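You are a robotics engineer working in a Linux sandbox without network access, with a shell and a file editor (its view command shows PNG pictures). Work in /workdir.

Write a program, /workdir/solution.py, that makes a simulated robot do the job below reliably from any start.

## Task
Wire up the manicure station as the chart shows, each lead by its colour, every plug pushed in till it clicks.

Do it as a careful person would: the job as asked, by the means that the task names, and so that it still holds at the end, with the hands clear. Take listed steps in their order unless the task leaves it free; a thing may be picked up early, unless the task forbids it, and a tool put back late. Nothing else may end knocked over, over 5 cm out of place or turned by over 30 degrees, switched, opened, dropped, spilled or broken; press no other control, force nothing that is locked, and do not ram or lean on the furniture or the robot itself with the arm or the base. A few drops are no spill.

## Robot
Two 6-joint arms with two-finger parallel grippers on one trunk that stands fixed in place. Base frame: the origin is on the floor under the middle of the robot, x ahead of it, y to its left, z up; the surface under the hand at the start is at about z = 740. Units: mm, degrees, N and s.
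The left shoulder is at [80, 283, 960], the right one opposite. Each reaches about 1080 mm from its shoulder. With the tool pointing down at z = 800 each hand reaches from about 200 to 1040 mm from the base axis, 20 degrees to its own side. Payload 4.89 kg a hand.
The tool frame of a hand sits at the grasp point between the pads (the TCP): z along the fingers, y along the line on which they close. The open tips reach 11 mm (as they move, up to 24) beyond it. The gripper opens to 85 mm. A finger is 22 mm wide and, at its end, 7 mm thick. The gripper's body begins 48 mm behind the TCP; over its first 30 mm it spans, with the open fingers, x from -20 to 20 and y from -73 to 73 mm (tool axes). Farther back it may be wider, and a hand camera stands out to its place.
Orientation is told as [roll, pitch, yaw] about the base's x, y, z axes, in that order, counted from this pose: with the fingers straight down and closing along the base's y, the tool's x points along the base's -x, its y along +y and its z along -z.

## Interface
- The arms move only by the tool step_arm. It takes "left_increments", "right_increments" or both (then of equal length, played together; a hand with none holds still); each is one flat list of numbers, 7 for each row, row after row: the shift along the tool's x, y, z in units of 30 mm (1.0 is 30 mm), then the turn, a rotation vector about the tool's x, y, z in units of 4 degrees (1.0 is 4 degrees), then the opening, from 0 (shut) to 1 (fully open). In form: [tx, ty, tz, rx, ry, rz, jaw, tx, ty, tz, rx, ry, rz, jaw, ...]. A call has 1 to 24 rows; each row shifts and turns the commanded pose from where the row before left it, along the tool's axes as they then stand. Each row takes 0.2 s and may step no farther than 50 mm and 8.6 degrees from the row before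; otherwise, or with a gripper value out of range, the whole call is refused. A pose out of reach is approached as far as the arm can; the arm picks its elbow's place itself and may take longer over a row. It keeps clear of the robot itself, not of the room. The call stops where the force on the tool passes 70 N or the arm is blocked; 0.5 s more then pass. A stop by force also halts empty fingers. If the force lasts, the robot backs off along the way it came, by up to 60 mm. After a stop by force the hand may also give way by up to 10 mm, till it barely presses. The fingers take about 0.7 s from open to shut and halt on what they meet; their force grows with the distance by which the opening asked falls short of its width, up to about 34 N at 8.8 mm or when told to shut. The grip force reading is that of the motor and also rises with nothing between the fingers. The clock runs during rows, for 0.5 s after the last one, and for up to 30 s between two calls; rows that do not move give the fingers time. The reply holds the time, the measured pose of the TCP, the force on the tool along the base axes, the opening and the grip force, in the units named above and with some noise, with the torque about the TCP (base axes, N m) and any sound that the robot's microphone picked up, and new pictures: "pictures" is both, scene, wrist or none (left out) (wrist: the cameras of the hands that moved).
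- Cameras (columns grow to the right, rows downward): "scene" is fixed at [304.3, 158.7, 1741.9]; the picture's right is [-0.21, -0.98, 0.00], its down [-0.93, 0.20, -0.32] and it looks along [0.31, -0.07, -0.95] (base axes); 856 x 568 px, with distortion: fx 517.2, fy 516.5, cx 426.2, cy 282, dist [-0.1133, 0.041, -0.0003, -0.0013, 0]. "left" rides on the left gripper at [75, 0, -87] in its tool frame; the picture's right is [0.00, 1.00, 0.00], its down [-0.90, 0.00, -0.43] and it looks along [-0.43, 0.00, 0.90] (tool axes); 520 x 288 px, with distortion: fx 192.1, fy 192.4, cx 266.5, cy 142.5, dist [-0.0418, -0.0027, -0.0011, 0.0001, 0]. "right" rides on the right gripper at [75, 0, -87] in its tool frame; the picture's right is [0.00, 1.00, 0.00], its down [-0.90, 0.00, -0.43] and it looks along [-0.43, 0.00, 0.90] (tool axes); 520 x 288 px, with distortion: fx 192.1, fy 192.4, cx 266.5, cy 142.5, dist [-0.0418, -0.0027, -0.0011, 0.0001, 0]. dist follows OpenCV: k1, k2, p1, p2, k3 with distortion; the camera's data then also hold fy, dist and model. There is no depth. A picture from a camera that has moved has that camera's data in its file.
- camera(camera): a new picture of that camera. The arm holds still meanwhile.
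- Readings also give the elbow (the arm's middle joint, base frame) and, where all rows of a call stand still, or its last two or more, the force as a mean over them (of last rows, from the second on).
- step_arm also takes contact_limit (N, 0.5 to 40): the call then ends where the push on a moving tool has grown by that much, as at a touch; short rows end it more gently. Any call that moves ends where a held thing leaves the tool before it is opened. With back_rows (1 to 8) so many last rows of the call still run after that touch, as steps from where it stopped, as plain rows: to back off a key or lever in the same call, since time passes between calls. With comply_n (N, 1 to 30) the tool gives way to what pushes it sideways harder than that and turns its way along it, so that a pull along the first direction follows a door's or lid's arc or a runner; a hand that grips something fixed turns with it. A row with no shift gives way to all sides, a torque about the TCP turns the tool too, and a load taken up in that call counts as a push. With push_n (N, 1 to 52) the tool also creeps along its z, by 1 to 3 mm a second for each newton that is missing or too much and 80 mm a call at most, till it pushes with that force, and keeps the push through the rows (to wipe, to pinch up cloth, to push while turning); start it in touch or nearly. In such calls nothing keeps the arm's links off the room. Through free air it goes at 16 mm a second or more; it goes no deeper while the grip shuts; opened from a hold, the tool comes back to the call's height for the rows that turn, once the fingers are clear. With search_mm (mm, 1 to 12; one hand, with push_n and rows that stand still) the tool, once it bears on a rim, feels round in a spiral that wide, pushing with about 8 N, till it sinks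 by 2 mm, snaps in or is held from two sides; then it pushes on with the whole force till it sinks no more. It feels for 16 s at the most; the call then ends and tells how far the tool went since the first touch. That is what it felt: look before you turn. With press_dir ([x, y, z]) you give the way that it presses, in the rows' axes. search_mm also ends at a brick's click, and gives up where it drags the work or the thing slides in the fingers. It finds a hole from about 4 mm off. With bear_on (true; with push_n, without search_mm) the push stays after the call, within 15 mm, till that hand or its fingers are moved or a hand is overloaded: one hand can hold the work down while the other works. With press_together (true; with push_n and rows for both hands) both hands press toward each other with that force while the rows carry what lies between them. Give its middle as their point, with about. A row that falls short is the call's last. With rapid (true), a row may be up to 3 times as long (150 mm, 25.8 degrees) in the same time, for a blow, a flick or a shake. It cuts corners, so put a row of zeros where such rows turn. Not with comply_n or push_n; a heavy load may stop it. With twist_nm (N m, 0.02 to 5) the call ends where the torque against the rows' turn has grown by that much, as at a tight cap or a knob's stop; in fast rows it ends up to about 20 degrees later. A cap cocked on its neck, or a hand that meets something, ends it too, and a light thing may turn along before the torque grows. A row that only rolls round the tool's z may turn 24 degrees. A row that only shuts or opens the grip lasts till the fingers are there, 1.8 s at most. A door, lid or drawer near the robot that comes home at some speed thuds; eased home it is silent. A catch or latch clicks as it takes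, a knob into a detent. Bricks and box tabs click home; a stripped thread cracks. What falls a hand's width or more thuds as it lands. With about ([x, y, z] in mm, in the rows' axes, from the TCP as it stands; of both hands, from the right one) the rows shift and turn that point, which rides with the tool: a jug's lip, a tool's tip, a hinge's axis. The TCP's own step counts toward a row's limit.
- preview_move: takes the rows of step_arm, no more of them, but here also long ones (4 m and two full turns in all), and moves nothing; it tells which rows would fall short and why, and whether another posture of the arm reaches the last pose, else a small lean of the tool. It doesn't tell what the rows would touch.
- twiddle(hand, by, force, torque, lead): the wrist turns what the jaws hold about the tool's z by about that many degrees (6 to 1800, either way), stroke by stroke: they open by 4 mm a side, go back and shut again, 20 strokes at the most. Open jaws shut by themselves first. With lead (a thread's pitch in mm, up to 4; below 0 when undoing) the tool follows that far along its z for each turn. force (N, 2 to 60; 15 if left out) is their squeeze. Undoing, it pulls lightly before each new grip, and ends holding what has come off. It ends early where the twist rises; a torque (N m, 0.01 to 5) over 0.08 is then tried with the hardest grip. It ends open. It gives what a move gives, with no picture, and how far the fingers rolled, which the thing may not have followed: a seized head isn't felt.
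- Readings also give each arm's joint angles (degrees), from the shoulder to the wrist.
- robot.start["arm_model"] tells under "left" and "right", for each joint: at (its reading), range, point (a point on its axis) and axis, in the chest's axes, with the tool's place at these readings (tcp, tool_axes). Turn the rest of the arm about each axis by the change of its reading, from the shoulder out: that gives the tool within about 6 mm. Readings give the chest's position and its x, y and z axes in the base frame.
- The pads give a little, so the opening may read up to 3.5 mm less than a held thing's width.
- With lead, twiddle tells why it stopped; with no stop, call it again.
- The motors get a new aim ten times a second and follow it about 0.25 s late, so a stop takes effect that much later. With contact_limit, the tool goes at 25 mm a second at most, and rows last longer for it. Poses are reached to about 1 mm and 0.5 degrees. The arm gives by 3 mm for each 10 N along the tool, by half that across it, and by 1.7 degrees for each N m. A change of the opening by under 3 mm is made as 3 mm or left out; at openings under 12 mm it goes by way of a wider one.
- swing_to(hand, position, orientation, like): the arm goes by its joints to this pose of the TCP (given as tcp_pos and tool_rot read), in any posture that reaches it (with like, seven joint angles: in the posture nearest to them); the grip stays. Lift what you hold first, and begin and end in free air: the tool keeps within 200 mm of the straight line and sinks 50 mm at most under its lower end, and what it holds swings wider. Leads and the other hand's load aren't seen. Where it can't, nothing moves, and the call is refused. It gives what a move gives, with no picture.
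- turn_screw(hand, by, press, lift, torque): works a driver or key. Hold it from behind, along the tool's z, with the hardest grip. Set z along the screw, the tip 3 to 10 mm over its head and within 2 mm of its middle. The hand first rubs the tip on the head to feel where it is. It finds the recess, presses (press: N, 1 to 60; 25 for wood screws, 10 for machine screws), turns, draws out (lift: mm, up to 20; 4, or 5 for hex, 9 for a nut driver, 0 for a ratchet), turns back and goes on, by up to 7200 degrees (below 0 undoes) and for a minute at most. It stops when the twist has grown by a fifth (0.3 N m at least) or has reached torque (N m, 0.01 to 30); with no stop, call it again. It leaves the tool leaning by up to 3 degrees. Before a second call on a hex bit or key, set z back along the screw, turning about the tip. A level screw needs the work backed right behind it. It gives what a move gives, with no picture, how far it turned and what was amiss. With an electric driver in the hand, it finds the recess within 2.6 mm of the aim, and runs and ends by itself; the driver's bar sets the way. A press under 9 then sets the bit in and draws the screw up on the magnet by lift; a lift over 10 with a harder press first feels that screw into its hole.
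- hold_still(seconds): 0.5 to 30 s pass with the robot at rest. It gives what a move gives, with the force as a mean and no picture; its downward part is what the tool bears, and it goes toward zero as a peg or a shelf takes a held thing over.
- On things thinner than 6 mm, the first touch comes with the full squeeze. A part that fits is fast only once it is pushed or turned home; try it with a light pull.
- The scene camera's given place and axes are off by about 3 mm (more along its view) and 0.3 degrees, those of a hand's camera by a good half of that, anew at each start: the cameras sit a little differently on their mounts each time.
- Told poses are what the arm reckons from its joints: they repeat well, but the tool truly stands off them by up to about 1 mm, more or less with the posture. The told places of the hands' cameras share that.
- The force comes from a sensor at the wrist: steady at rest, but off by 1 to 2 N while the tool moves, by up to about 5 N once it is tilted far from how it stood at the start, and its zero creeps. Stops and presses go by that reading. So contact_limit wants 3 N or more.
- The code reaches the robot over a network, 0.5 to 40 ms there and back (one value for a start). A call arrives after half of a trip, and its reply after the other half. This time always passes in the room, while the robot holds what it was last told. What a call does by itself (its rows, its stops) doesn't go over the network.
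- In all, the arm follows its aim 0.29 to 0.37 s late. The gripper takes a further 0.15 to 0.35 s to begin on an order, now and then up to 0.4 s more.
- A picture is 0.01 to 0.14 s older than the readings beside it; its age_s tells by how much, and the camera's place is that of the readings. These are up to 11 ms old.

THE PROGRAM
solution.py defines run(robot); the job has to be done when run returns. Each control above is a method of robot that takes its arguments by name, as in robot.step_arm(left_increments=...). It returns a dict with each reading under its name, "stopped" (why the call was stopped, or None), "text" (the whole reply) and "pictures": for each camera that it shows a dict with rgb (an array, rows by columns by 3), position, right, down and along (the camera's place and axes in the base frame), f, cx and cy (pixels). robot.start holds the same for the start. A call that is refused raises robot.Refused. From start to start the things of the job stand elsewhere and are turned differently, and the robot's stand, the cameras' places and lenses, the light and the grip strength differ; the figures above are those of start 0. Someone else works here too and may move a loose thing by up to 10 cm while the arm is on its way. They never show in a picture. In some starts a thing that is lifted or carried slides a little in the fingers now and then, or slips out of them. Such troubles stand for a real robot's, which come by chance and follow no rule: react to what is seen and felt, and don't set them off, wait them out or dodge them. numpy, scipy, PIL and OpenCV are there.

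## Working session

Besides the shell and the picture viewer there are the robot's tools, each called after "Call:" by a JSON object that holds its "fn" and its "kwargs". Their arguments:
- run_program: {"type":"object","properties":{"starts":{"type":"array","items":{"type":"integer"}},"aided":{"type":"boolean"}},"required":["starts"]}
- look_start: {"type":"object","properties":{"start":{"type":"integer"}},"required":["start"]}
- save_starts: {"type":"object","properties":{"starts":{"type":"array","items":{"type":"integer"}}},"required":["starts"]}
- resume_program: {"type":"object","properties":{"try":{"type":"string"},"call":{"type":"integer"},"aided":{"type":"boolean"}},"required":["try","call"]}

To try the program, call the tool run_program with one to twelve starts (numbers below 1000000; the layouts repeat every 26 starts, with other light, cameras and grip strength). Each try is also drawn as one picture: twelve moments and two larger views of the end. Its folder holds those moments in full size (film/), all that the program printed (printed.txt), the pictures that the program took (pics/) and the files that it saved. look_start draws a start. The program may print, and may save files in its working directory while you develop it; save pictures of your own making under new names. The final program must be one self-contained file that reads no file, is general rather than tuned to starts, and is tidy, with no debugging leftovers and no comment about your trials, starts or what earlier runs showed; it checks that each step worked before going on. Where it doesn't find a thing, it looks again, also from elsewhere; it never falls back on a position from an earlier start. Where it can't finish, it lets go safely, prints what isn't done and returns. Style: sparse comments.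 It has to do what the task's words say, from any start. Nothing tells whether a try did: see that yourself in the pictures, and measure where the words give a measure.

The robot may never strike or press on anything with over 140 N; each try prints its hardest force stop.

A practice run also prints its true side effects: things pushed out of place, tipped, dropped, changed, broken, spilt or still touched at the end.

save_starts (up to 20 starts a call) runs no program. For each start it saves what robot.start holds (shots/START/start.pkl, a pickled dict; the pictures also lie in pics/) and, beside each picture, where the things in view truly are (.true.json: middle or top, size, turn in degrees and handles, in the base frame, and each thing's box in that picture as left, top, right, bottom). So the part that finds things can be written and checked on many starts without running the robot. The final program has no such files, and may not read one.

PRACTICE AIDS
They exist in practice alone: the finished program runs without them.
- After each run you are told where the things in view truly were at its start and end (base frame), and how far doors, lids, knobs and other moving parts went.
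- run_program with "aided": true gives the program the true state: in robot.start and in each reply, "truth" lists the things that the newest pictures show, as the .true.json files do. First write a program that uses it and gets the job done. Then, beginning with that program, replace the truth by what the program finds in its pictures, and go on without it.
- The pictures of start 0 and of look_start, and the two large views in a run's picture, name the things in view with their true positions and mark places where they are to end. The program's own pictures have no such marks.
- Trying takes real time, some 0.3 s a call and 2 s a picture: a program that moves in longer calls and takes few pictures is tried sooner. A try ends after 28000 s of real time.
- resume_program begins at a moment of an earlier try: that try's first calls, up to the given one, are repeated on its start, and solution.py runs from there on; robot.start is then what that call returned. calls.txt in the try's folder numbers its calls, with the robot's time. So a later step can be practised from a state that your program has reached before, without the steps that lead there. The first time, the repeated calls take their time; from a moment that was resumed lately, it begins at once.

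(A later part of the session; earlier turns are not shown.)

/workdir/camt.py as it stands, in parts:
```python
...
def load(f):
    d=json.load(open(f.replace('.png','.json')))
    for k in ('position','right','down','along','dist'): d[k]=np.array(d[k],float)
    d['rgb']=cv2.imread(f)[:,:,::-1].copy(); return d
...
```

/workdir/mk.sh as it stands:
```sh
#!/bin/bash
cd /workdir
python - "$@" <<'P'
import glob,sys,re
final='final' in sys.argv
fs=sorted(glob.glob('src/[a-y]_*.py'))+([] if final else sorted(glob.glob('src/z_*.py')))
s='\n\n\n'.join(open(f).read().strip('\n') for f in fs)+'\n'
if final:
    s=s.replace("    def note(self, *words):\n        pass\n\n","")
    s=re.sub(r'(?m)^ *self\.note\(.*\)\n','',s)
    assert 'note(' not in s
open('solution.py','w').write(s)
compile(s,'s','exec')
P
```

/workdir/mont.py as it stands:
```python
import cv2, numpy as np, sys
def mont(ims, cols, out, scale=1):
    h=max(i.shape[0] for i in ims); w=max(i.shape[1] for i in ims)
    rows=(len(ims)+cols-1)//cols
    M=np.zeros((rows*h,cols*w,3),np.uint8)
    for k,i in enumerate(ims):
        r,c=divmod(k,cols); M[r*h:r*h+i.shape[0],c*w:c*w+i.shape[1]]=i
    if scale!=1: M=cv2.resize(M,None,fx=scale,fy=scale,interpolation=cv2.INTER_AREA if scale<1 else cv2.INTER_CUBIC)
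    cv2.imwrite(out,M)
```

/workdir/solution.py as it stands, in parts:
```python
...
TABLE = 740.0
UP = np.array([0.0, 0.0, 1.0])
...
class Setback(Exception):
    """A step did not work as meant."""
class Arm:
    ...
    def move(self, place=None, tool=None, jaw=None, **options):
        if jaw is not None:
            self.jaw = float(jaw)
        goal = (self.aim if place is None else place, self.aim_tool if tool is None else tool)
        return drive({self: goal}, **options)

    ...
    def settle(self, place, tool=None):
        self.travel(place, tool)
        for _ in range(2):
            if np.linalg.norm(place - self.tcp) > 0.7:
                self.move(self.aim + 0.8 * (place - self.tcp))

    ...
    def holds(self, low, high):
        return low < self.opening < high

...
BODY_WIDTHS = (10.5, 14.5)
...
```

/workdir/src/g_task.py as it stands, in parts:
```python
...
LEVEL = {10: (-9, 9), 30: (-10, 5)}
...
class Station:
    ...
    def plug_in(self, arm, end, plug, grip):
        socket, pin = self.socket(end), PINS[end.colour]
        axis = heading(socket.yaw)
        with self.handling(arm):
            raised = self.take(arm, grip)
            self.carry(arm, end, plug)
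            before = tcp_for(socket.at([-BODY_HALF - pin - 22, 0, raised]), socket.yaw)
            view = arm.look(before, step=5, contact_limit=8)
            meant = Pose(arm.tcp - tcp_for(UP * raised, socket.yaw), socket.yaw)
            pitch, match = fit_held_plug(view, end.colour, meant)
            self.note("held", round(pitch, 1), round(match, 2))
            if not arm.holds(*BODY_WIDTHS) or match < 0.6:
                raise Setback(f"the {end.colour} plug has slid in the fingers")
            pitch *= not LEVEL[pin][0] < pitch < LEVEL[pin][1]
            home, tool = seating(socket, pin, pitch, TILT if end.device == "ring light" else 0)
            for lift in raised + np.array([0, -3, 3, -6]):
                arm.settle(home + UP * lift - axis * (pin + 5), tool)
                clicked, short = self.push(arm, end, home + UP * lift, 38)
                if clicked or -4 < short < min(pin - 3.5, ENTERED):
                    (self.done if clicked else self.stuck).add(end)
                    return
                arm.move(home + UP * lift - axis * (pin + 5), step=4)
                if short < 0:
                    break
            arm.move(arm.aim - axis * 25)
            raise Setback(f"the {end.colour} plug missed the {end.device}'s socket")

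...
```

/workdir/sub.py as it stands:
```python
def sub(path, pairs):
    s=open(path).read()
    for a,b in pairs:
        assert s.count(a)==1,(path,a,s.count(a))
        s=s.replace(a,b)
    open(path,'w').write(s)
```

```bash
cd /workdir && grep -B3 "heard thud" runs/033_start19/log.txt | cut -c1-120; python - <<'E'
from sub import sub
sub('src/g_task.py',[
('''            if not arm.holds(*BODY_WIDTHS) or match < 0.6:
                raise Setback(f"the {end.colour} plug has slid in the fingers")
''',''),
('''                arm.settle(home + UP * lift - axis * (pin + 5), tool)
''','''                arm.settle(home + UP * lift - axis * (pin + 5), tool)
                if not arm.holds(*BODY_WIDTHS):
                    break
'''),
('''            pitch *= not LEVEL''','''            if not arm.holds(*BODY_WIDTHS) or match < 0.6:
                raise Setback(f"the {end.colour} plug has slid in the fingers")
            pitch *= not LEVEL'''),
])
E
rm src/z_exp.py; ./mk.sh final; awk 'length>120' solution.py; sed -n '/^    def push(self/,/^    def gap/p' solution.py
```

```text
[577 t923] draw yellow [766.8 163.2 764.6] 77 [696.4 178.2 764.6] 2 15
[581 t931] down 15 [ 0.3 -0.1  0.5] [0.  0.5 0.1]
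[582 t932] shut 2.5
[589 t943] heard thud
    def push(self, arm, end, home, most):
        """Push a plug on in short steps, then ease off; tells if it clicked, and how far short of home it came."""
        axis = heading(self.socket(end).yaw)
        arm.move(rest=2)
        zero, arm.heard = arm.force, ""
        step = axis * 9
        for _ in range(24):
            stopped = arm.move(arm.aim + step, step=2.5)
            load = arm.force - zero
            push, short = -load @ axis, (home - arm.tcp) @ axis
            if "snap" in arm.heard or stopped or push > (most if short < ENTERED else 6) or short < -7:
                break
            step = axis * np.clip((home - arm.aim) @ axis, 2.5, 9 if push < 10 else 4) + 0.15 * (load + push * axis)
        arm.move(arm.aim - axis * max(push - 2, 0) / STIFFNESS)
        return "snap" in arm.heard, short

    def plug_in(self, arm, end, plug, grip):
        socket, pin = self.socket(end), PINS[end.colour]
        axis = heading(socket.yaw)
        with self.handling(arm):
            raised = self.take(arm, grip)
            self.carry(arm, end, plug)
            before = tcp_for(socket.at([-BODY_HALF - pin - 22, 0, raised]), socket.yaw)
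            view = arm.look(before, step=5, contact_limit=8)
            meant = Pose(arm.tcp - tcp_for(UP * raised, socket.yaw), socket.yaw)
            pitch, match = fit_held_plug(view, end.colour, meant)
            if not arm.holds(*BODY_WIDTHS) or match < 0.6:
                raise Setback(f"the {end.colour} plug has slid in the fingers")
            pitch *= not LEVEL[pin][0] < pitch < LEVEL[pin][1]
            home, tool = seating(socket, pin, pitch, TILT if end.device == "ring light" else 0)
            for lift in raised + np.array([0, -3, 3, -6]):
                arm.settle(home + UP * lift - axis * (pin + 5), tool)
                if not arm.holds(*BODY_WIDTHS):
                    break
                clicked, short = self.push(arm, end, home + UP * lift, 38)
                if clicked or -4 < short < min(pin - 3.5, ENTERED):
                    (self.done if clicked else self.stuck).add(end)
                    return
                arm.move(home + UP * lift - axis * (pin + 5), step=4)
                if short < 0:
                    break
            arm.move(arm.aim - axis * 25)
            raise Setback(f"the {end.colour} plug missed the {end.device}'s socket")

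    def lay_down(self, arm):
        if arm.jaw == 0 and arm.holds(0.5, 19):
            arm.move(np.array([*arm.aim[:2], TABLE + SHUT_REACH + 3]), step=5, contact_limit=6)

    @contextmanager
    def handling(self, arm):
        """Whatever happens within, the hand lets go and comes up afterwards; after a setback it first puts down."""
        try:
            yield
        except Setback:
            self.lay_down(arm)
            raise
        finally:
            arm.move(jaw=min(arm.opening + 11, 30) / FULL_OPENING if arm.jaw < 0.1 else arm.jaw)
            arm.move(arm.aim + UP * 30, step=15)
            arm.move(np.array([min(arm.aim[0], self.rail - 70), arm.aim[1], max(arm.aim[2], TABLE + 150)]), step=30)

    def connect(self, plug, end):
        arm = self.carrier(plug, end)
        if arm is None:
            return self.rescue(end.colour)
        self.approach(arm, end.device, self.aside(end))
        self.back_against_rail(arm, end.device)
        view, plug = self.examine(arm, end.colour, plug)
        clutter = self.clutter(view, end.colour, plug, 12)
        grip = clutter.body_grip(self.devices)
        if grip and clutter.lifts_clear() and end not in self.awkward:
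            self.awkward.add(end)
            self.plug_in(arm, end, plug, grip)
            self.in_vain[end.colour] = 0 if end in self.done else self.in_vain[end.colour] + 1
        else:
            grip = None if end in self.awkward else grip
            self.awkward.discard(end)
            self.draw_out(arm, end, plug, grip)

    def advance(self, colour, stray):
        """One step with a lead: bring it to its lane, set it straight, or plug one of its ends in."""
        ends = [end for end in WIRING if end.colour == colour and end not in self.seated]
        plugs = self.search(colour, len(ends)) if self.in_vain[colour] < 4 else []
        untidy = len(ends) == 2 and not lies_neatly(plugs) and self.relaid[colour] < 7
        self.relaid[colour] += stray or untidy
        if stray and plugs:
            self.relay(colour, plugs)
        elif untidy or not plugs:
            self.rescue(colour)
        else:
            self.connect(*self.choose(plugs, ends))

    def gap(self, view, end):
```

```bash
cd /workdir && show(){ awk -v a=$2 -v b=$3 '{n=substr($1,2)+0; if(n>=a&&n<=b)print}' runs/$1/log.txt | cut -c1-150; echo; }
show 033_start19 520 612 | grep -v "lane\|push"; ls runs/033_start19 | grep '^v5[6-9]\|^v60'; python - <<'E'
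from dev import *
for f in sorted(glob.glob('runs/033_start19/t5[6-9]*.pkl')+glob.glob('runs/033_start19/t60*.pkl')):
    print(f[-8:],[(t['name'],t['centre'],t['tilt']) for t in pickle.load(open(f,'rb')) if 'yellow' in t['name']])
E
cat vs.py
```

```text
[521 t838] inspect power hub <900.9,-60.3 -0.2 s0.87>
[522 t840] close yellow <798.6,138.6 -3.8 s0.93>
[527 t847] down 30 [-0.4  0.2  0.1] [ 0.4  0.6 -1.2]
[528 t848] shut 13.1
[533 t856] held -0.4 0.95
[538 t862] heard snap
[544 t873] loose yellow [<809.5,199.1 51.9 s0.72>]
[544 t873] job <809.5,199.1 51.9 s0.72> yellow ring light POWER
[546 t876] inspect ring light <900.0,94.7 0.3 s0.88>
[554 t886] inspect ring light <901.7,94.7 0.1 s0.87>
[555 t888] close yellow <810.5,199.1 54.1 s0.89>
[559 t893] down 30 [ 0.6 -0.2  0.7] [-0.3  0.7 -0.1]
[560 t895] shut 13.1
[562 t897] SLIP plug [764.3 191.5 821.5]
[568 t908] held 0.0 0.0
[571 t912] SETBACK the yellow plug has slid in the fingers
[573 t915] loose yellow [<777.8,197.0 68.3 s0.75>]
[573 t915] job <777.8,197.0 68.3 s0.75> yellow ring light POWER
[575 t918] inspect ring light <901.2,94.8 0.2 s0.87>
[576 t920] close yellow <778.6,197.2 68.0 s0.91>
[577 t923] draw yellow [766.8 163.2 764.6] 77 [696.4 178.2 764.6] 2 15
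[581 t931] down 15 [ 0.3 -0.1  0.5] [0.  0.5 0.1]
[582 t932] shut 2.5
[589 t943] heard thud
[590 t944] loose yellow [<689.2,201.7 78.2 s0.83>]
[590 t944] FAKE device ring light [ 0.  61.3  0. ]
[590 t944] job <689.2,201.7 78.2 s0.83> yellow ring light POWER
[592 t947] inspect ring light <899.6,139.4 2.2 s0.17>
[592 t947] SETBACK the ring light is not where it was
[595 t954] device curing lamp <903.6,233.0 -1.8 s0.44>
[595 t954] device ring light <901.2,89.9 -0.1 s0.76>
[595 t954] device power hub <900.8,-60.7 -0.4 s0.76>
[595 t954] device polish shaker <900.5,-210.9 0.2 s0.52>
[595 t954] device drill unit <900.0,-338.0 -3.0 s0.68>
[595 t954] device foot pedal <873.0,-470.0 3.0 s0.62>
[595 t954] rail 903.4528360448327
[597 t965] inspect curing lamp <901.7,235.7 -1.7 s0.87>
[604 t975] inspect curing lamp <901.4,235.4 -0.4 s0.90>
[611 t984] rescue yellow 1164 []
[611 t984] draw yellow [678.5 126.2 764.6] -90 [773.9 -86.3 764.6] -90 20

v568_left.pkl
v573_left.pkl
v575_left.pkl
v576_left.pkl
v577_left.pkl
v590_left.pkl
v592_left.pkl
v593_left.pkl
v593_right.pkl
v594_left.pkl
v594_right.pkl
v595_left.pkl
v595_right.pkl
v597_left.pkl
v604_left.pkl
v607_left.pkl
v609_left.pkl
from dev import *
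d=glob.glob('runs/'+sys.argv[1])[0]+'/'
vshow([glob.glob(d+f'v{int(n.rstrip("lr")):03d}_{n[-1] if n[-1] in "lr" else ""}*.pkl')[-1] for n in sys.argv[2:]])Traceback (most recent call last):
  File "<stdin>", line 3, in <module>
KeyError: 'tilt'
```

```bash
cd /workdir && python - <<'E'
from dev import *
for n in (577,590,592,593,594,595):
    T=pickle.load(open(f'runs/033_start19/t{n}.pkl','rb'))
    print(n,[(t['name'],t['centre'],t.get('size')) for t in T if 'purple' in t['name'] or 'yellow' in t['name']])
E
python vs.py 033_start19 573 577 590 593l 594l 595l; grep -c "heard thud" runs/0{15,16,18,21,24,28,29,30,32}_*/log.txt | grep -v ":0"
```

```text
577 [('purple lead', [690.0, 329.0, 743.0], None), ('purple plug', [805.0, 362.0, 746.0], [13.0, 13.0, 48.0]), ('purple plug', [797.0, 283.0, 746.0], [13.0, 13.0, 48.0]), ('yellow lead', [751.0, 33.0, 751.0], None), ('yellow plug', [885.0, -40.0, 770.0], [13.0, 13.0, 48.0]), ('yellow plug', [779.0, 198.0, 746.0], [13.0, 13.0, 48.0])]
590 [('purple lead', [690.0, 329.0, 743.0], None), ('purple plug', [805.0, 362.0, 746.0], [13.0, 13.0, 48.0]), ('purple plug', [797.0, 283.0, 746.0], [13.0, 13.0, 48.0]), ('yellow lead', [726.0, 28.0, 751.0], None), ('yellow plug', [885.0, -40.0, 770.0], [13.0, 13.0, 48.0]), ('yellow plug', [690.0, 202.0, 746.0], [13.0, 13.0, 48.0])]
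592 [('purple lead', [690.0, 329.0, 743.0], None), ('purple plug', [805.0, 362.0, 746.0], [13.0, 13.0, 48.0]), ('purple plug', [797.0, 283.0, 746.0], [13.0, 13.0, 48.0]), ('yellow lead', [726.0, 28.0, 751.0], None), ('yellow plug', [885.0, -40.0, 770.0], [13.0, 13.0, 48.0]), ('yellow plug', [690.0, 202.0, 746.0], [13.0, 13.0, 48.0])]
593 [('purple lead', [690.0, 329.0, 743.0], None), ('purple plug', [805.0, 362.0, 746.0], [13.0, 13.0, 48.0]), ('purple plug', [797.0, 283.0, 746.0], [13.0, 13.0, 48.0]), ('yellow lead', [726.0, 28.0, 751.0], None), ('yellow plug', [885.0, -40.0, 770.0], [13.0, 13.0, 48.0]), ('yellow plug', [690.0, 202.0, 746.0], [13.0, 13.0, 48.0])]
594 [('purple lead', [690.0, 329.0, 743.0], None), ('purple plug', [805.0, 362.0, 746.0], [13.0, 13.0, 48.0]), ('purple plug', [797.0, 283.0, 746.0], [13.0, 13.0, 48.0]), ('yellow lead', [726.0, 28.0, 751.0], None), ('yellow plug', [885.0, -40.0, 770.0], [13.0, 13.0, 48.0]), ('yellow plug', [690.0, 202.0, 746.0], [13.0, 13.0, 48.0])]
595 [('purple lead', [690.0, 329.0, 743.0], None), ('purple plug', [805.0, 362.0, 746.0], [13.0, 13.0, 48.0]), ('purple plug', [797.0, 283.0, 746.0], [13.0, 13.0, 48.0]), ('yellow lead', [726.0, 28.0, 751.0], None), ('yellow plug', [885.0, -40.0, 770.0], [13.0, 13.0, 48.0]), ('yellow plug', [690.0, 202.0, 746.0], [13.0, 13.0, 48.0])]
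runs/015_start66/log.txt:1
```

View /workdir/v/a.png

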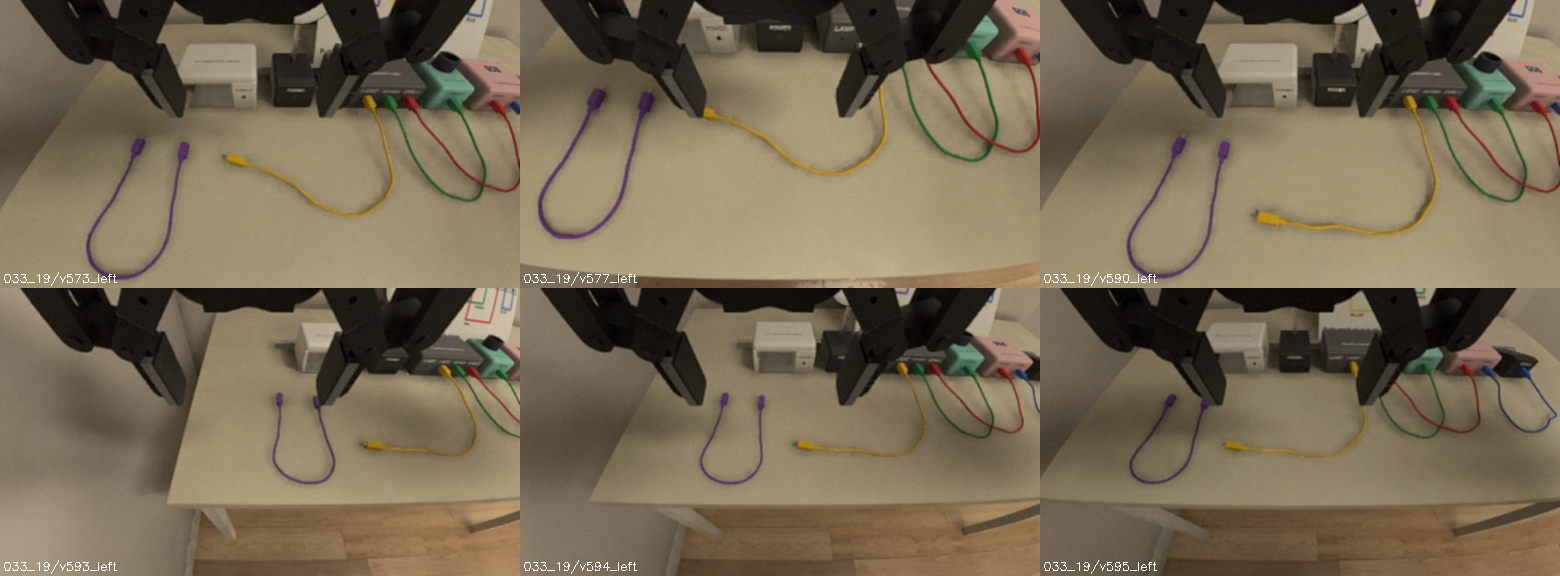

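```bash
cd /workdir && python - <<'E'
from sub import sub
sub('src/g_task.py',[
('''            arm.move(np.array([min(arm.aim[0], self.rail - 70), arm.aim[1], max(arm.aim[2], TABLE + 150)]), step=30)
''','''            clear = np.array([min(arm.aim[0], self.rail - 70), arm.aim[1], max(arm.aim[2], TABLE + 150)])
            arm.move(clear, jaw=max(arm.jaw, 0.4), step=30)
''')])
E
./mk.sh final && awk 'length>120' solution.py; grep -n "note\|truth\|pickle\|open(" solution.py; cp solution.py final_v4.py; rm -rf src_v4; cp -r src src_v4; cat moved.py | head -40
```

```text
# device displacement: first survey's pictures against the true end places of the seated plugs
from unaided import *
END={ # lamp, ring, hub LAMP, shaker, drill POWER, pedal  (true plug x,y at the end)
144:[(836,392),(837,295),(835,199),(836,-21),(836,-110),(846,-280)],
145:[(886,288),(887,195),(886,100),(886,-105),(887,-220),(897,-361)],
146:[(835,237),(837,145),(836,50),(837,-156),(837,-281),(846,-441)],
147:[(835,401),(837,295),(836,196),(836,-24),(836,-117),(847,-272)],
148:[(836,300),(836,196),(837,101),(837,-107),(836,-228),(846,-372)],
149:[(887,188),(887,94),(887,0),(887,-211),(887,-309),(897,-475)],
150:[(787,388),(786,295),(786,200),(787,-19),(785,-106),(796,-271)],
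151:[(836,188),(836,95),(835,-10),(837,-221),(836,-329),(847,-472)],
152:[(885,341),(885,245),(886,149),(887,-52),(886,-155),(896,-321)],
153:[(787,288),(785,195),(786,94),(786,-115),(785,-206),(797,-387)],
154:[(886,352),(886,245),(885,149),(886,-56),(886,-184),(896,-322)],
157:[(972,308),(836,245),(836,150),(836,-57),(836,-154),(846,-318)]}
for s,ends in END.items():
    fs=upics(f'runs/025_start{s}')[:6]
    sh={h:camera_shift([uview(f) for f in fs if h in f]) for h in ('left','right')}
    V=[uview(f,85.,sh['left' if 'left' in f else 'right']) for f in fs]
    found=find_devices(V); out=[]
    for (name,kind),(x,y) in zip(KINDS.items(),ends):
        p=found[name]; q=fit_front(V,kind,[],p,reach=12); p=q if q.score>0.4 else p
        end=np.array([x+(4 if name=='foot pedal' else 14)+55,y-kind.sockets[0][0]])
        out.append(f"{name.split()[-1]} {np.linalg.norm(p.at([55,0,0])[:2]-end):3.0f}mm {p.yaw:4.0f}°")
    print(s,' | '.join(out),flush=True)
```

Call:
{"fn": "run_program", "kwargs": {"starts": [170,171,172,173,174,175,176,177,178,183,189,195]}}

```text
start 170: the program ran to its end; ended at 677 s after 426 calls; force stops 0; side effects: none; picture: runs/034_start170/film.png
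truly, at the start (base frame, mm): purple lead middle [685.0, 145.0, 743.0]; purple plug middle [799.0, 185.0, 746.0], turned -91.0 degrees; purple plug middle [792.0, 103.0, 746.0], turned -86.0 degrees; yellow lead middle [610.0, 369.0, 743.0]; yellow plug middle [707.0, 435.0, 746.0], turned -76.0 degrees; yellow plug middle [727.0, 358.0, 746.0], turned -76.0 degrees; green lead middle [650.0, -5.0, 744.0]; green plug middle [766.0, -26.0, 746.0], turned -119.0 degrees; green plug middle [726.0, -95.0, 746.0], turned -120.0 degrees; red lead middle [651.0, 58.0, 745.0]; red plug middle [732.0, 136.0, 747.0], turned -71.0 degrees; red plug middle [775.0, 67.0, 747.0], turned -66.0 degrees; blue lead middle [607.0, -111.0, 743.0]; blue plug middle [728.0, -155.0, 746.0], turned -128.0 degrees; blue plug middle [678.0, -217.0, 746.0], turned -128.0 degrees; mini curing lamp middle [890.0, 441.0, 778.0], turned -92.0 degrees
truly, at the end (base frame, mm): purple lead middle [733.0, 293.0, 754.0]; purple plug middle [836.0, 394.0, 770.0], turned -90.0 degrees; purple plug middle [836.0, 200.0, 770.0], turned -90.0 degrees; yellow lead middle [728.0, 222.0, 753.0]; yellow plug middle [837.0, 295.0, 770.0], turned -90.0 degrees; yellow plug middle [836.0, 160.0, 770.0], turned -90.0 degrees; green lead middle [729.0, 47.0, 754.0]; green plug middle [836.0, 120.0, 770.0], turned -90.0 degrees; green plug middle [836.0, -20.0, 770.0], turned -90.0 degrees; red lead middle [732.0, -17.0, 755.0]; red plug middle [836.0, 80.0, 770.0], turned -90.0 degrees; red plug middle [835.0, -110.0, 770.0], turned -90.0 degrees; blue lead middle [727.0, -221.0, 754.0]; blue plug middle [847.0, -166.0, 770.0], turned -90.0 degrees; blue plug middle [847.0, -281.0, 770.0], turned -90.0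 degrees; desk ring light middle [906.0, 295.0, 861.0], turned -90.0 degrees

start 171: the program ran to its end; ended at 576 s after 376 calls; force stops 0; side effects: none; picture: runs/034_start171/film.png
truly, at the start (base frame, mm): purple lead middle [721.0, 184.0, 743.0]; purple plug middle [840.0, 185.0, 746.0], turned -109.0 degrees; purple plug middle [813.0, 109.0, 746.0], turned -109.0 degrees; yellow lead middle [688.0, 243.0, 744.0]; yellow plug middle [781.0, 316.0, 746.0], turned -71.0 degrees; yellow plug middle [807.0, 241.0, 747.0], turned -71.0 degrees; green lead middle [738.0, -106.0, 743.0]; green plug middle [853.0, -81.0, 746.0], turned -97.0 degrees; green plug middle [843.0, -160.0, 746.0], turned -97.0 degrees; red lead middle [674.0, 79.0, 743.0]; red plug middle [789.0, 50.0, 746.0], turned -124.0 degrees; red plug middle [744.0, -16.0, 746.0], turned -124.0 degrees; blue lead middle [685.0, -392.0, 743.0]; blue plug middle [777.0, -303.0, 746.0], turned -65.0 degrees; blue plug middle [812.0, -376.0, 746.0], turned -65.0 degrees; foot pedal middle [941.0, -365.0, 768.0], turned -84.0 degrees
truly, at the end (base frame, mm): purple lead middle [781.0, 190.0, 754.0]; purple plug middle [885.0, 288.0, 770.0], turned -91.0 degrees; purple plug middle [886.0, 100.0, 770.0], turned -90.0 degrees; yellow lead middle [778.0, 123.0, 753.0]; yellow plug middle [887.0, 195.0, 770.0], turned -90.0 degrees; yellow plug middle [887.0, 60.0, 770.0], turned -90.0 degrees; green lead middle [777.0, -44.0, 753.0]; green plug middle [887.0, 20.0, 770.0], turned -90.0 degrees; green plug middle [886.0, -106.0, 770.0], turned -91.0 degrees; red lead middle [784.0, -126.0, 754.0]; red plug middle [886.0, -20.0, 770.0], turned -90.0 degrees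; red plug middle [887.0, -221.0, 770.0], turned -90.0 degrees; blue lead middle [776.0, -318.0, 754.0]; blue plug middle [896.0, -277.0, 770.0], turned -90.0 degrees; blue plug middle [897.0, -361.0, 770.0], turned -89.0 degrees

start 172: the program ran to its end; ended at 687 s after 436 calls; force stops 0; side effects: none; picture: runs/034_start172/film.png
truly, at the start (base frame, mm): purple lead middle [679.0, 148.0, 744.0]; purple plug middle [795.0, 170.0, 746.0], turned -99.0 degrees; purple plug middle [783.0, 91.0, 746.0], turned -99.0 degrees; yellow lead middle [626.0, 239.0, 743.0]; yellow plug middle [743.0, 251.0, 746.0], turned -102.0 degrees; yellow plug middle [723.0, 166.0, 746.0], turned -106.0 degrees; green lead middle [644.0, -260.0, 743.0]; green plug middle [725.0, -174.0, 746.0], turned -64.0 degrees; green plug middle [760.0, -245.0, 746.0], turned -63.0 degrees; red lead middle [662.0, 30.0, 743.0]; red plug middle [778.0, 52.0, 746.0], turned -99.0 degrees; red plug middle [765.0, -27.0, 746.0], turned -99.0 degrees; blue lead middle [601.0, -353.0, 744.0]; blue plug middle [728.0, -332.0, 747.0], turned -99.0 degrees; blue plug middle [715.0, -411.0, 746.0], turned -99.0 degrees; mini curing lamp middle [905.0, 285.0, 778.0], turned -90.0 degrees
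truly, at the end (base frame, mm): purple lead middle [732.0, 139.0, 754.0]; purple plug middle [836.0, 238.0, 770.0], turned -91.0 degrees; purple plug middle [836.0, 50.0, 770.0], turned -90.0 degrees; yellow lead middle [728.0, 73.0, 753.0]; yellow plug middle [837.0, 145.0, 770.0], turned -90.0 degrees; yellow plug middle [837.0, 10.0, 770.0], turned -90.0 degrees; green lead middle [728.0, -95.0, 753.0]; green plug middle [837.0, -31.0, 770.0], turned -90.0 degrees; green plug middle [836.0, -156.0, 770.0], turned -89.0 degrees; red lead middle [734.0, -180.0, 754.0]; red plug middle [835.0, -71.0, 770.0], turned -90.0 degrees; red plug middle [837.0, -281.0, 770.0], turned -91.0 degrees; blue lead middle [726.0, -390.0, 754.0]; blue plug middle [847.0, -337.0, 770.0], turned -90.0 degrees; blue plug middle [846.0, -441.0, 770.0], turned -90.0 degrees; mini curing lamp middle [906.0, 285.0, 778.0], turned -90.0 degrees

start 173: the program ran to its end; ended at 564 s after 378 calls; force stops 0; side effects: none; picture: runs/034_start173/film.png
truly, at the start (base frame, mm): purple lead middle [611.0, 270.0, 743.0]; purple plug middle [727.0, 295.0, 746.0], turned -98.0 degrees; purple plug middle [716.0, 215.0, 746.0], turned -98.0 degrees; yellow lead middle [660.0, 419.0, 743.0]; yellow plug middle [769.0, 466.0, 746.0], turned -86.0 degrees; yellow plug middle [774.0, 386.0, 746.0], turned -86.0 degrees; green lead middle [647.0, -54.0, 743.0]; green plug middle [753.0, -1.0, 746.0], turned -83.0 degrees; green plug middle [762.0, -80.0, 746.0], turned -83.0 degrees; red lead middle [667.0, 167.0, 743.0]; red plug middle [783.0, 205.0, 746.0], turned -96.0 degrees; red plug middle [774.0, 126.0, 746.0], turned -96.0 degrees; blue lead middle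 [609.0, -238.0, 743.0]; blue plug middle [722.0, -179.0, 746.0], turned -80.0 degrees; blue plug middle [736.0, -258.0, 746.0], turned -80.0 degrees
truly, at the end (base frame, mm): purple lead middle [735.0, 295.0, 754.0]; purple plug middle [836.0, 404.0, 770.0], turned -89.0 degrees; purple plug middle [837.0, 195.0, 770.0], turned -90.0 degrees; yellow lead middle [728.0, 221.0, 753.0]; yellow plug middle [837.0, 295.0, 770.0], turned -90.0 degrees; yellow plug middle [836.0, 155.0, 770.0], turned -90.0 degrees; green lead middle [728.0, 45.0, 753.0]; green plug middle [836.0, 115.0, 770.0], turned -89.0 degrees; green plug middle [837.0, -23.0, 770.0], turned -90.0 degrees; red lead middle [732.0, -29.0, 754.0]; red plug middle [836.0, 75.0, 770.0], turned -90.0 degrees; red plug middle [836.0, -116.0, 770.0], turned -91.0 degrees; blue lead middle [726.0, -224.0, 754.0]; blue plug middle [846.0, -172.0, 770.0], turned -90.0 degrees; blue plug middle [846.0, -272.0, 770.0], turned -90.0 degrees; desk ring light middle [906.0, 295.0, 861.0], turned -90.0 degrees

start 174: the program ran to its end; ended at 823 s after 546 calls; force stops 0; side effects: none; picture: runs/034_start174/film.png
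truly, at the start (base frame, mm): purple lead middle [686.0, 199.0, 743.0]; purple plug middle [804.0, 195.0, 746.0], turned -112.0 degrees; purple plug middle [775.0, 121.0, 746.0], turned -112.0 degrees; yellow lead middle [641.0, 376.0, 743.0]; yellow plug middle [758.0, 369.0, 746.0], turned -113.0 degrees; yellow plug middle [727.0, 295.0, 746.0], turned -113.0 degrees; green lead middle [597.0, -179.0, 743.0]; green plug middle [694.0, -115.0, 746.0], turned -77.0 degrees; green plug middle [716.0, -192.0, 746.0], turned -77.0 degrees; red lead middle [623.0, -40.0, 743.0]; red plug middle [713.0, 37.0, 746.0], turned -70.0 degrees; red plug middle [741.0, -38.0, 746.0], turned -70.0 degrees; blue lead middle [582.0, -230.0, 745.0]; blue plug middle [705.0, -265.0, 747.0], turned -123.0 degrees; blue plug middle [660.0, -330.0, 746.0], turned -122.0 degrees; drill unit middle [893.0, -251.0, 770.0], turned -96.0 degrees
truly, at the end (base frame, mm): purple lead middle [732.0, 194.0, 754.0]; purple plug middle [835.0, 296.0, 770.0], turned -89.0 degrees; purple plug middle [835.0, 100.0, 770.0], turned -90.0 degrees; yellow lead middle [727.0, 123.0, 758.0]; yellow plug middle [837.0, 195.0, 770.0], turned -90.0 degrees; yellow plug middle [836.0, 61.0, 769.0], turned -135.0 degrees; green lead middle [727.0, -44.0, 753.0]; green plug middle [835.0, 20.0, 770.0], turned -89.0 degrees; green plug middle [835.0, -107.0, 770.0], turned -90.0 degrees; red lead middle [734.0, -129.0, 753.0]; red plug middle [835.0, -20.0, 769.0], turned -89.0 degrees; red plug middle [836.0, -228.0, 770.0], turned -91.0 degrees; blue lead middle [726.0, -326.0, 754.0]; blue plug middle [846.0, -285.0, 770.0], turned -90.0 degrees; blue plug middle [847.0, -372.0, 770.0], turned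 -90.0 degrees; mini curing lamp middle [903.0, 345.0, 778.0], turned -88.0 degrees
Setback: the red plug does not click into the power hub
Setback: the red plug does not click into the power hub
Setback: the red plug does not click into the power hub
Setback: the yellow plug does not click into the power hub

start 175: the program ran to its end; ended at 855 s after 541 calls; force stops 0; side effects: none; picture: runs/034_start175/film.png
truly, at the start (base frame, mm): purple lead middle [732.0, 101.0, 743.0]; purple plug middle [850.0, 96.0, 746.0], turned -112.0 degrees; purple plug middle [820.0, 22.0, 746.0], turned -112.0 degrees; yellow lead middle [596.0, 171.0, 741.0]; yellow plug middle [709.0, 204.0, 746.0], turned -93.0 degrees; yellow plug middle [705.0, 124.0, 747.0], turned -93.0 degrees; green lead middle [719.0, -112.0, 743.0]; green plug middle [838.0, -105.0, 746.0], turned -108.0 degrees; green plug middle [812.0, -182.0, 746.0], turned -102.0 degrees; red lead middle [695.0, -82.0, 744.0]; red plug middle [810.0, -62.0, 746.0], turned -97.0 degrees; red plug middle [800.0, -138.0, 746.0], turned -102.0 degrees; blue lead middle [679.0, -305.0, 743.0]; blue plug middle [796.0, -252.0, 746.0], turned -84.0 degrees; blue plug middle [804.0, -332.0, 746.0], turned -84.0 degrees; drill unit middle [947.0, -340.0, 770.0], turned -87.0 degrees
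truly, at the end (base frame, mm): purple lead middle [782.0, 89.0, 756.0]; purple plug middle [886.0, 188.0, 770.0], turned -91.0 degrees; purple plug middle [886.0, -1.0, 770.0], turned -96.0 degrees; yellow lead middle [778.0, 23.0, 757.0]; yellow plug middle [886.0, -40.0, 770.0], turned 90.0 degrees; yellow plug middle [887.0, 95.0, 770.0], turned 90.0 degrees; green lead middle [778.0, -147.0, 753.0]; green plug middle [887.0, -80.0, 770.0], turned -90.0 degrees; green plug middle [886.0, -211.0, 770.0], turned -90.0 degrees; red lead middle [782.0, -220.0, 754.0]; red plug middle [887.0, -120.0, 770.0], turned -90.0 degrees; red plug middle [886.0, -311.0, 770.0], turned -91.0 degrees; blue lead middle [777.0, -419.0, 754.0]; blue plug middle [896.0, -367.0, 770.0], turned -90.0 degrees; blue plug middle [897.0, -475.0, 770.0], turned -90.0 degrees
Setback: the arms were stopped on their way
Setback: the arms were stopped on their way
Setback: the purple plug does not click into the power hub
Setback: the purple plug does not click into the power hub

start 176: the program ran to its end; ended at 558 s after 348 calls; force stops 0; side effects: none; picture: runs/034_start176/film.png
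truly, at the start (base frame, mm): purple lead middle [596.0, 220.0, 743.0]; purple plug middle [682.0, 300.0, 746.0], turned -67.0 degrees; purple plug middle [714.0, 226.0, 746.0], turned -67.0 degrees; yellow lead middle [613.0, 373.0, 743.0]; yellow plug middle [715.0, 432.0, 746.0], turned -80.0 degrees; yellow plug middle [730.0, 354.0, 746.0], turned -80.0 degrees; green lead middle [537.0, -6.0, 743.0]; green plug middle [655.0, 2.0, 746.0], turned -106.0 degrees; green plug middle [633.0, -75.0, 746.0], turned -106.0 degrees; red lead middle [605.0, 70.0, 743.0]; red plug middle [705.0, 98.0, 746.0], turned -79.0 degrees; red plug middle [721.0, 20.0, 746.0], turned -79.0 degrees; blue lead middle [576.0, -239.0, 743.0]; blue plug middle [685.0, -172.0, 746.0], turned -77.0 degrees; blue plug middle [704.0, -250.0, 746.0], turned -77.0 degrees; mini curing lamp middle [855.0, 435.0, 778.0], turned -90.0 degrees
truly, at the end (base frame, mm): purple lead middle [682.0, 290.0, 754.0]; purple plug middle [787.0, 389.0, 770.0], turned -90.0 degrees; purple plug middle [787.0, 200.0, 770.0], turned -90.0 degrees; yellow lead middle [678.0, 222.0, 753.0]; yellow plug middle [786.0, 295.0, 770.0], turned -90.0 degrees; yellow plug middle [787.0, 160.0, 770.0], turned -90.0 degrees; green lead middle [678.0, 52.0, 753.0]; green plug middle [787.0, 120.0, 770.0], turned -90.0 degrees; green plug middle [786.0, -18.0, 770.0], turned -91.0 degrees; red lead middle [681.0, -6.0, 755.0]; red plug middle [786.0, 80.0, 770.0], turned -90.0 degrees; red plug middle [786.0, -105.0, 770.0], turned -90.0 degrees; blue lead middle [675.0, -216.0, 754.0]; blue plug middle [796.0, -161.0, 770.0], turned -90.0 degrees; blue plug middle [795.0, -271.0, 770.0], turned -91.0 degrees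; desk ring light middle [856.0, 295.0, 861.0], turned -90.0 degrees

start 177: the program ran to its end; ended at 587 s after 366 calls; force stops 0; side effects: none; picture: runs/034_start177/film.png
truly, at the start (base frame, mm): purple lead middle [670.0, 72.0, 743.0]; purple plug middle [786.0, 95.0, 746.0], turned -99.0 degrees; purple plug middle [774.0, 15.0, 746.0], turned -99.0 degrees; yellow lead middle [632.0, 117.0, 744.0]; yellow plug middle [749.0, 134.0, 746.0], turned -101.0 degrees; yellow plug middle [734.0, 56.0, 746.0], turned -101.0 degrees; green lead middle [646.0, -282.0, 743.0]; green plug middle [750.0, -227.0, 746.0], turned -82.0 degrees; green plug middle [761.0, -307.0, 746.0], turned -82.0 degrees; red lead middle [644.0, -87.0, 743.0]; red plug middle [762.0, -99.0, 746.0], turned -116.0 degrees; red plug middle [727.0, -171.0, 746.0], turned -116.0 degrees; blue lead middle [573.0, -395.0, 742.0]; blue plug middle [697.0, -363.0, 746.0], turned -94.0 degrees; blue plug middle [692.0, -443.0, 746.0], turned -94.0 degrees; desk ring light middle [905.0, 95.0, 861.0], turned -90.0 degrees
truly, at the end (base frame, mm): purple lead middle [734.0, 85.0, 755.0]; purple plug middle [837.0, 189.0, 770.0], turned -91.0 degrees; purple plug middle [836.0, -12.0, 770.0], turned -90.0 degrees; yellow lead middle [728.0, 17.0, 753.0]; yellow plug middle [836.0, 95.0, 770.0], turned -90.0 degrees; yellow plug middle [837.0, -52.0, 770.0], turned -90.0 degrees; green lead middle [727.0, -158.0, 753.0]; green plug middle [835.0, -92.0, 770.0], turned -89.0 degrees; green plug middle [836.0, -221.0, 770.0], turned -90.0 degrees; red lead middle [733.0, -235.0, 754.0]; red plug middle [836.0, -132.0, 770.0], turned -90.0 degrees; red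 plug middle [836.0, -330.0, 770.0], turned -91.0 degrees; blue lead middle [726.0, -432.0, 755.0]; blue plug middle [847.0, -386.0, 770.0], turned -90.0 degrees; blue plug middle [846.0, -472.0, 770.0], turned -90.0 degrees; mini curing lamp middle [906.0, 236.0, 778.0], turned -90.0 degrees

start 178: the program ran to its end; ended at 691 s after 436 calls; force stops 0; side effects: none; picture: runs/034_start178/film.png
truly, at the start (base frame, mm): purple lead middle [681.0, 128.0, 743.0]; purple plug middle [760.0, 212.0, 746.0], turned -63.0 degrees; purple plug middle [800.0, 145.0, 747.0], turned -65.0 degrees; yellow lead middle [691.0, 338.0, 743.0]; yellow plug middle [779.0, 417.0, 746.0], turned -68.0 degrees; yellow plug middle [809.0, 342.0, 746.0], turned -68.0 degrees; green lead middle [686.0, -151.0, 744.0]; green plug middle [778.0, -77.0, 746.0], turned -71.0 degrees; green plug middle [805.0, -153.0, 746.0], turned -71.0 degrees; red lead middle [718.0, 97.0, 744.0]; red plug middle [846.0, 93.0, 746.0], turned -103.0 degrees; red plug middle [797.0, 18.0, 746.0], turned -113.0 degrees; blue lead middle [684.0, -215.0, 743.0]; blue plug middle [810.0, -200.0, 747.0], turned -103.0 degrees; blue plug middle [796.0, -279.0, 746.0], turned -101.0 degrees
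truly, at the end (base frame, mm): purple lead middle [783.0, 242.0, 754.0]; purple plug middle [886.0, 344.0, 770.0], turned -90.0 degrees; purple plug middle [886.0, 149.0, 770.0], turned -90.0 degrees; yellow lead middle [777.0, 171.0, 753.0]; yellow plug middle [885.0, 244.0, 770.0], turned -90.0 degrees; yellow plug middle [886.0, 109.0, 770.0], turned -90.0 degrees; green lead middle [778.0, 8.0, 753.0]; green plug middle [887.0, 69.0, 770.0], turned -90.0 degrees; green plug middle [887.0, -51.0, 770.0], turned -90.0 degrees; red lead middle [782.0, -69.0, 757.0]; red plug middle [887.0, -156.0, 770.0], turned 90.0 degrees; red plug middle [887.0, 29.0, 770.0], turned 90.0 degrees; blue lead middle [776.0, -264.0, 754.0]; blue plug middle [896.0, -212.0, 770.0], turned -90.0 degrees; blue plug middle [897.0, -320.0, 770.0], turned -90.0 degrees

start 183: the program ran to its end; ended at 738 s after 442 calls; force stops 0; side effects: none; picture: runs/034_start183/film.png
truly, at the start (base frame, mm): purple lead middle [575.0, 114.0, 742.0]; purple plug middle [689.0, 145.0, 746.0], turned -95.0 degrees; purple plug middle [682.0, 65.0, 746.0], turned -95.0 degrees; yellow lead middle [620.0, 403.0, 743.0]; yellow plug middle [735.0, 378.0, 746.0], turned -122.0 degrees; yellow plug middle [693.0, 310.0, 746.0], turned -122.0 degrees; green lead middle [598.0, -84.0, 743.0]; green plug middle [711.0, -49.0, 746.0], turned -92.0 degrees; green plug middle [708.0, -129.0, 746.0], turned -92.0 degrees; red lead middle [666.0, 116.0, 747.0]; red plug middle [754.0, 190.0, 746.0], turned -67.0 degrees; red plug middle [785.0, 117.0, 746.0], turned -67.0 degrees; blue lead middle [649.0, -296.0, 743.0]; blue plug middle [763.0, -238.0, 746.0], turned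 -81.0 degrees; blue plug middle [775.0, -317.0, 746.0], turned -81.0 degrees; drill unit middle [884.0, -185.0, 770.0], turned -87.0 degrees
truly, at the end (base frame, mm): purple lead middle [809.0, 255.0, 755.0]; purple plug middle [969.0, 306.0, 770.0], turned -88.0 degrees; purple plug middle [837.0, 151.0, 770.0], turned -91.0 degrees; yellow lead middle [727.0, 173.0, 752.0]; yellow plug middle [835.0, 245.0, 770.0], turned -90.0 degrees; yellow plug middle [836.0, 111.0, 770.0], turned -90.0 degrees; green lead middle [728.0, 7.0, 753.0]; green plug middle [837.0, 71.0, 770.0], turned -90.0 degrees; green plug middle [837.0, -57.0, 770.0], turned -90.0 degrees; red lead middle [731.0, -66.0, 757.0]; red plug middle [836.0, 31.0, 770.0], turned -90.0 degrees; red plug middle [837.0, -154.0, 770.0], turned -91.0 degrees; blue lead middle [726.0, -263.0, 754.0]; blue plug middle [846.0, -210.0, 770.0], turned -90.0 degrees; blue plug middle [847.0, -319.0, 770.0], turned -90.0 degrees; desk ring light middle [906.0, 245.0, 861.0], turned -90.0 degrees

start 189: the program ran to its end; ended at 642 s after 405 calls; force stops 0; side effects: none; picture: runs/034_start189/film.png
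truly, at the start (base frame, mm): purple lead middle [700.0, 206.0, 743.0]; purple plug middle [818.0, 200.0, 746.0], turned -113.0 degrees; purple plug middle [787.0, 126.0, 746.0], turned -113.0 degrees; yellow lead middle [722.0, 329.0, 743.0]; yellow plug middle [838.0, 353.0, 746.0], turned -98.0 degrees; yellow plug middle [827.0, 274.0, 746.0], turned -98.0 degrees; green lead middle [733.0, -84.0, 744.0]; green plug middle [851.0, -81.0, 746.0], turned -108.0 degrees; green plug middle [826.0, -157.0, 746.0], turned -107.0 degrees; red lead middle [709.0, -37.0, 743.0]; red plug middle [785.0, 45.0, 746.0], turned -63.0 degrees; red plug middle [831.0, -19.0, 747.0], turned -68.0 degrees; blue lead middle [640.0, -332.0, 743.0]; blue plug middle [729.0, -241.0, 746.0], turned -63.0 degrees; blue plug middle [766.0, -312.0, 746.0], turned -63.0 degrees; mini curing lamp middle [934.0, 339.0, 778.0], turned -91.0 degrees
truly, at the end (base frame, mm): purple lead middle [782.0, 192.0, 754.0]; purple plug middle [886.0, 294.0, 770.0], turned -90.0 degrees; purple plug middle [886.0, 100.0, 770.0], turned -90.0 degrees; yellow lead middle [778.0, 122.0, 753.0]; yellow plug middle [887.0, 195.0, 770.0], turned -90.0 degrees; yellow plug middle [887.0, 60.0, 770.0], turned -90.0 degrees; green lead middle [798.0, -48.0, 758.0]; green plug middle [886.0, 19.0, 770.0], turned 91.0 degrees; green plug middle [886.0, -116.0, 771.0], turned 89.0 degrees; red lead middle [782.0, -119.0, 755.0]; red plug middle [885.0, -20.0, 770.0], turned -89.0 degrees; red plug middle [887.0, -216.0, 770.0], turned -90.0 degrees; blue lead middle [776.0, -330.0, 754.0]; blue plug middle [896.0, -272.0, 770.0], turned -90.0 degrees; blue plug middle [897.0, -380.0, 770.0], turned -90.0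 degrees

start 195: the program ran to its end; ended at 647 s after 417 calls; force stops 0; side effects: none; picture: runs/034_start195/film.png
truly, at the start (base frame, mm): purple lead middle [601.0, 110.0, 743.0]; purple plug middle [718.0, 115.0, 746.0], turned -106.0 degrees; purple plug middle [696.0, 40.0, 746.0], turned -107.0 degrees; yellow lead middle [581.0, 158.0, 743.0]; yellow plug middle [653.0, 252.0, 746.0], turned -57.0 degrees; yellow plug middle [696.0, 185.0, 747.0], turned -57.0 degrees; green lead middle [661.0, -201.0, 744.0]; green plug middle [778.0, -188.0, 746.0], turned -104.0 degrees; green plug middle [759.0, -266.0, 746.0], turned -103.0 degrees; red lead middle [661.0, -109.0, 743.0]; red plug middle [759.0, -43.0, 746.0], turned -76.0 degrees; red plug middle [779.0, -121.0, 747.0], turned -76.0 degrees; blue lead middle [626.0, -339.0, 743.0]; blue plug middle [751.0, -311.0, 746.0], turned -96.0 degrees; blue plug middle [743.0, -391.0, 746.0], turned -96.0 degrees; drill unit middle [890.0, -296.0, 770.0], turned -83.0 degrees
truly, at the end (base frame, mm): purple lead middle [733.0, 144.0, 754.0]; purple plug middle [836.0, 248.0, 770.0], turned -91.0 degrees; purple plug middle [836.0, 48.0, 770.0], turned -90.0 degrees; yellow lead middle [728.0, 72.0, 753.0]; yellow plug middle [836.0, 145.0, 770.0], turned -90.0 degrees; yellow plug middle [837.0, 8.0, 770.0], turned -90.0 degrees; green lead middle [728.0, -100.0, 753.0]; green plug middle [837.0, -32.0, 770.0], turned -90.0 degrees; green plug middle [835.0, -170.0, 770.0], turned -90.0 degrees; red lead middle [732.0, -169.0, 756.0]; red plug middle [837.0, -72.0, 770.0], turned -90.0 degrees; red plug middle [837.0, -262.0, 770.0], turned -90.0 degrees; blue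 lead middle [727.0, -374.0, 754.0]; blue plug middle [847.0, -318.0, 770.0], turned -90.0 degrees; blue plug middle [847.0, -425.0, 770.0], turned -90.0 degrees; mini curing lamp middle [905.0, 295.0, 778.0], turned -89.0 degrees
```

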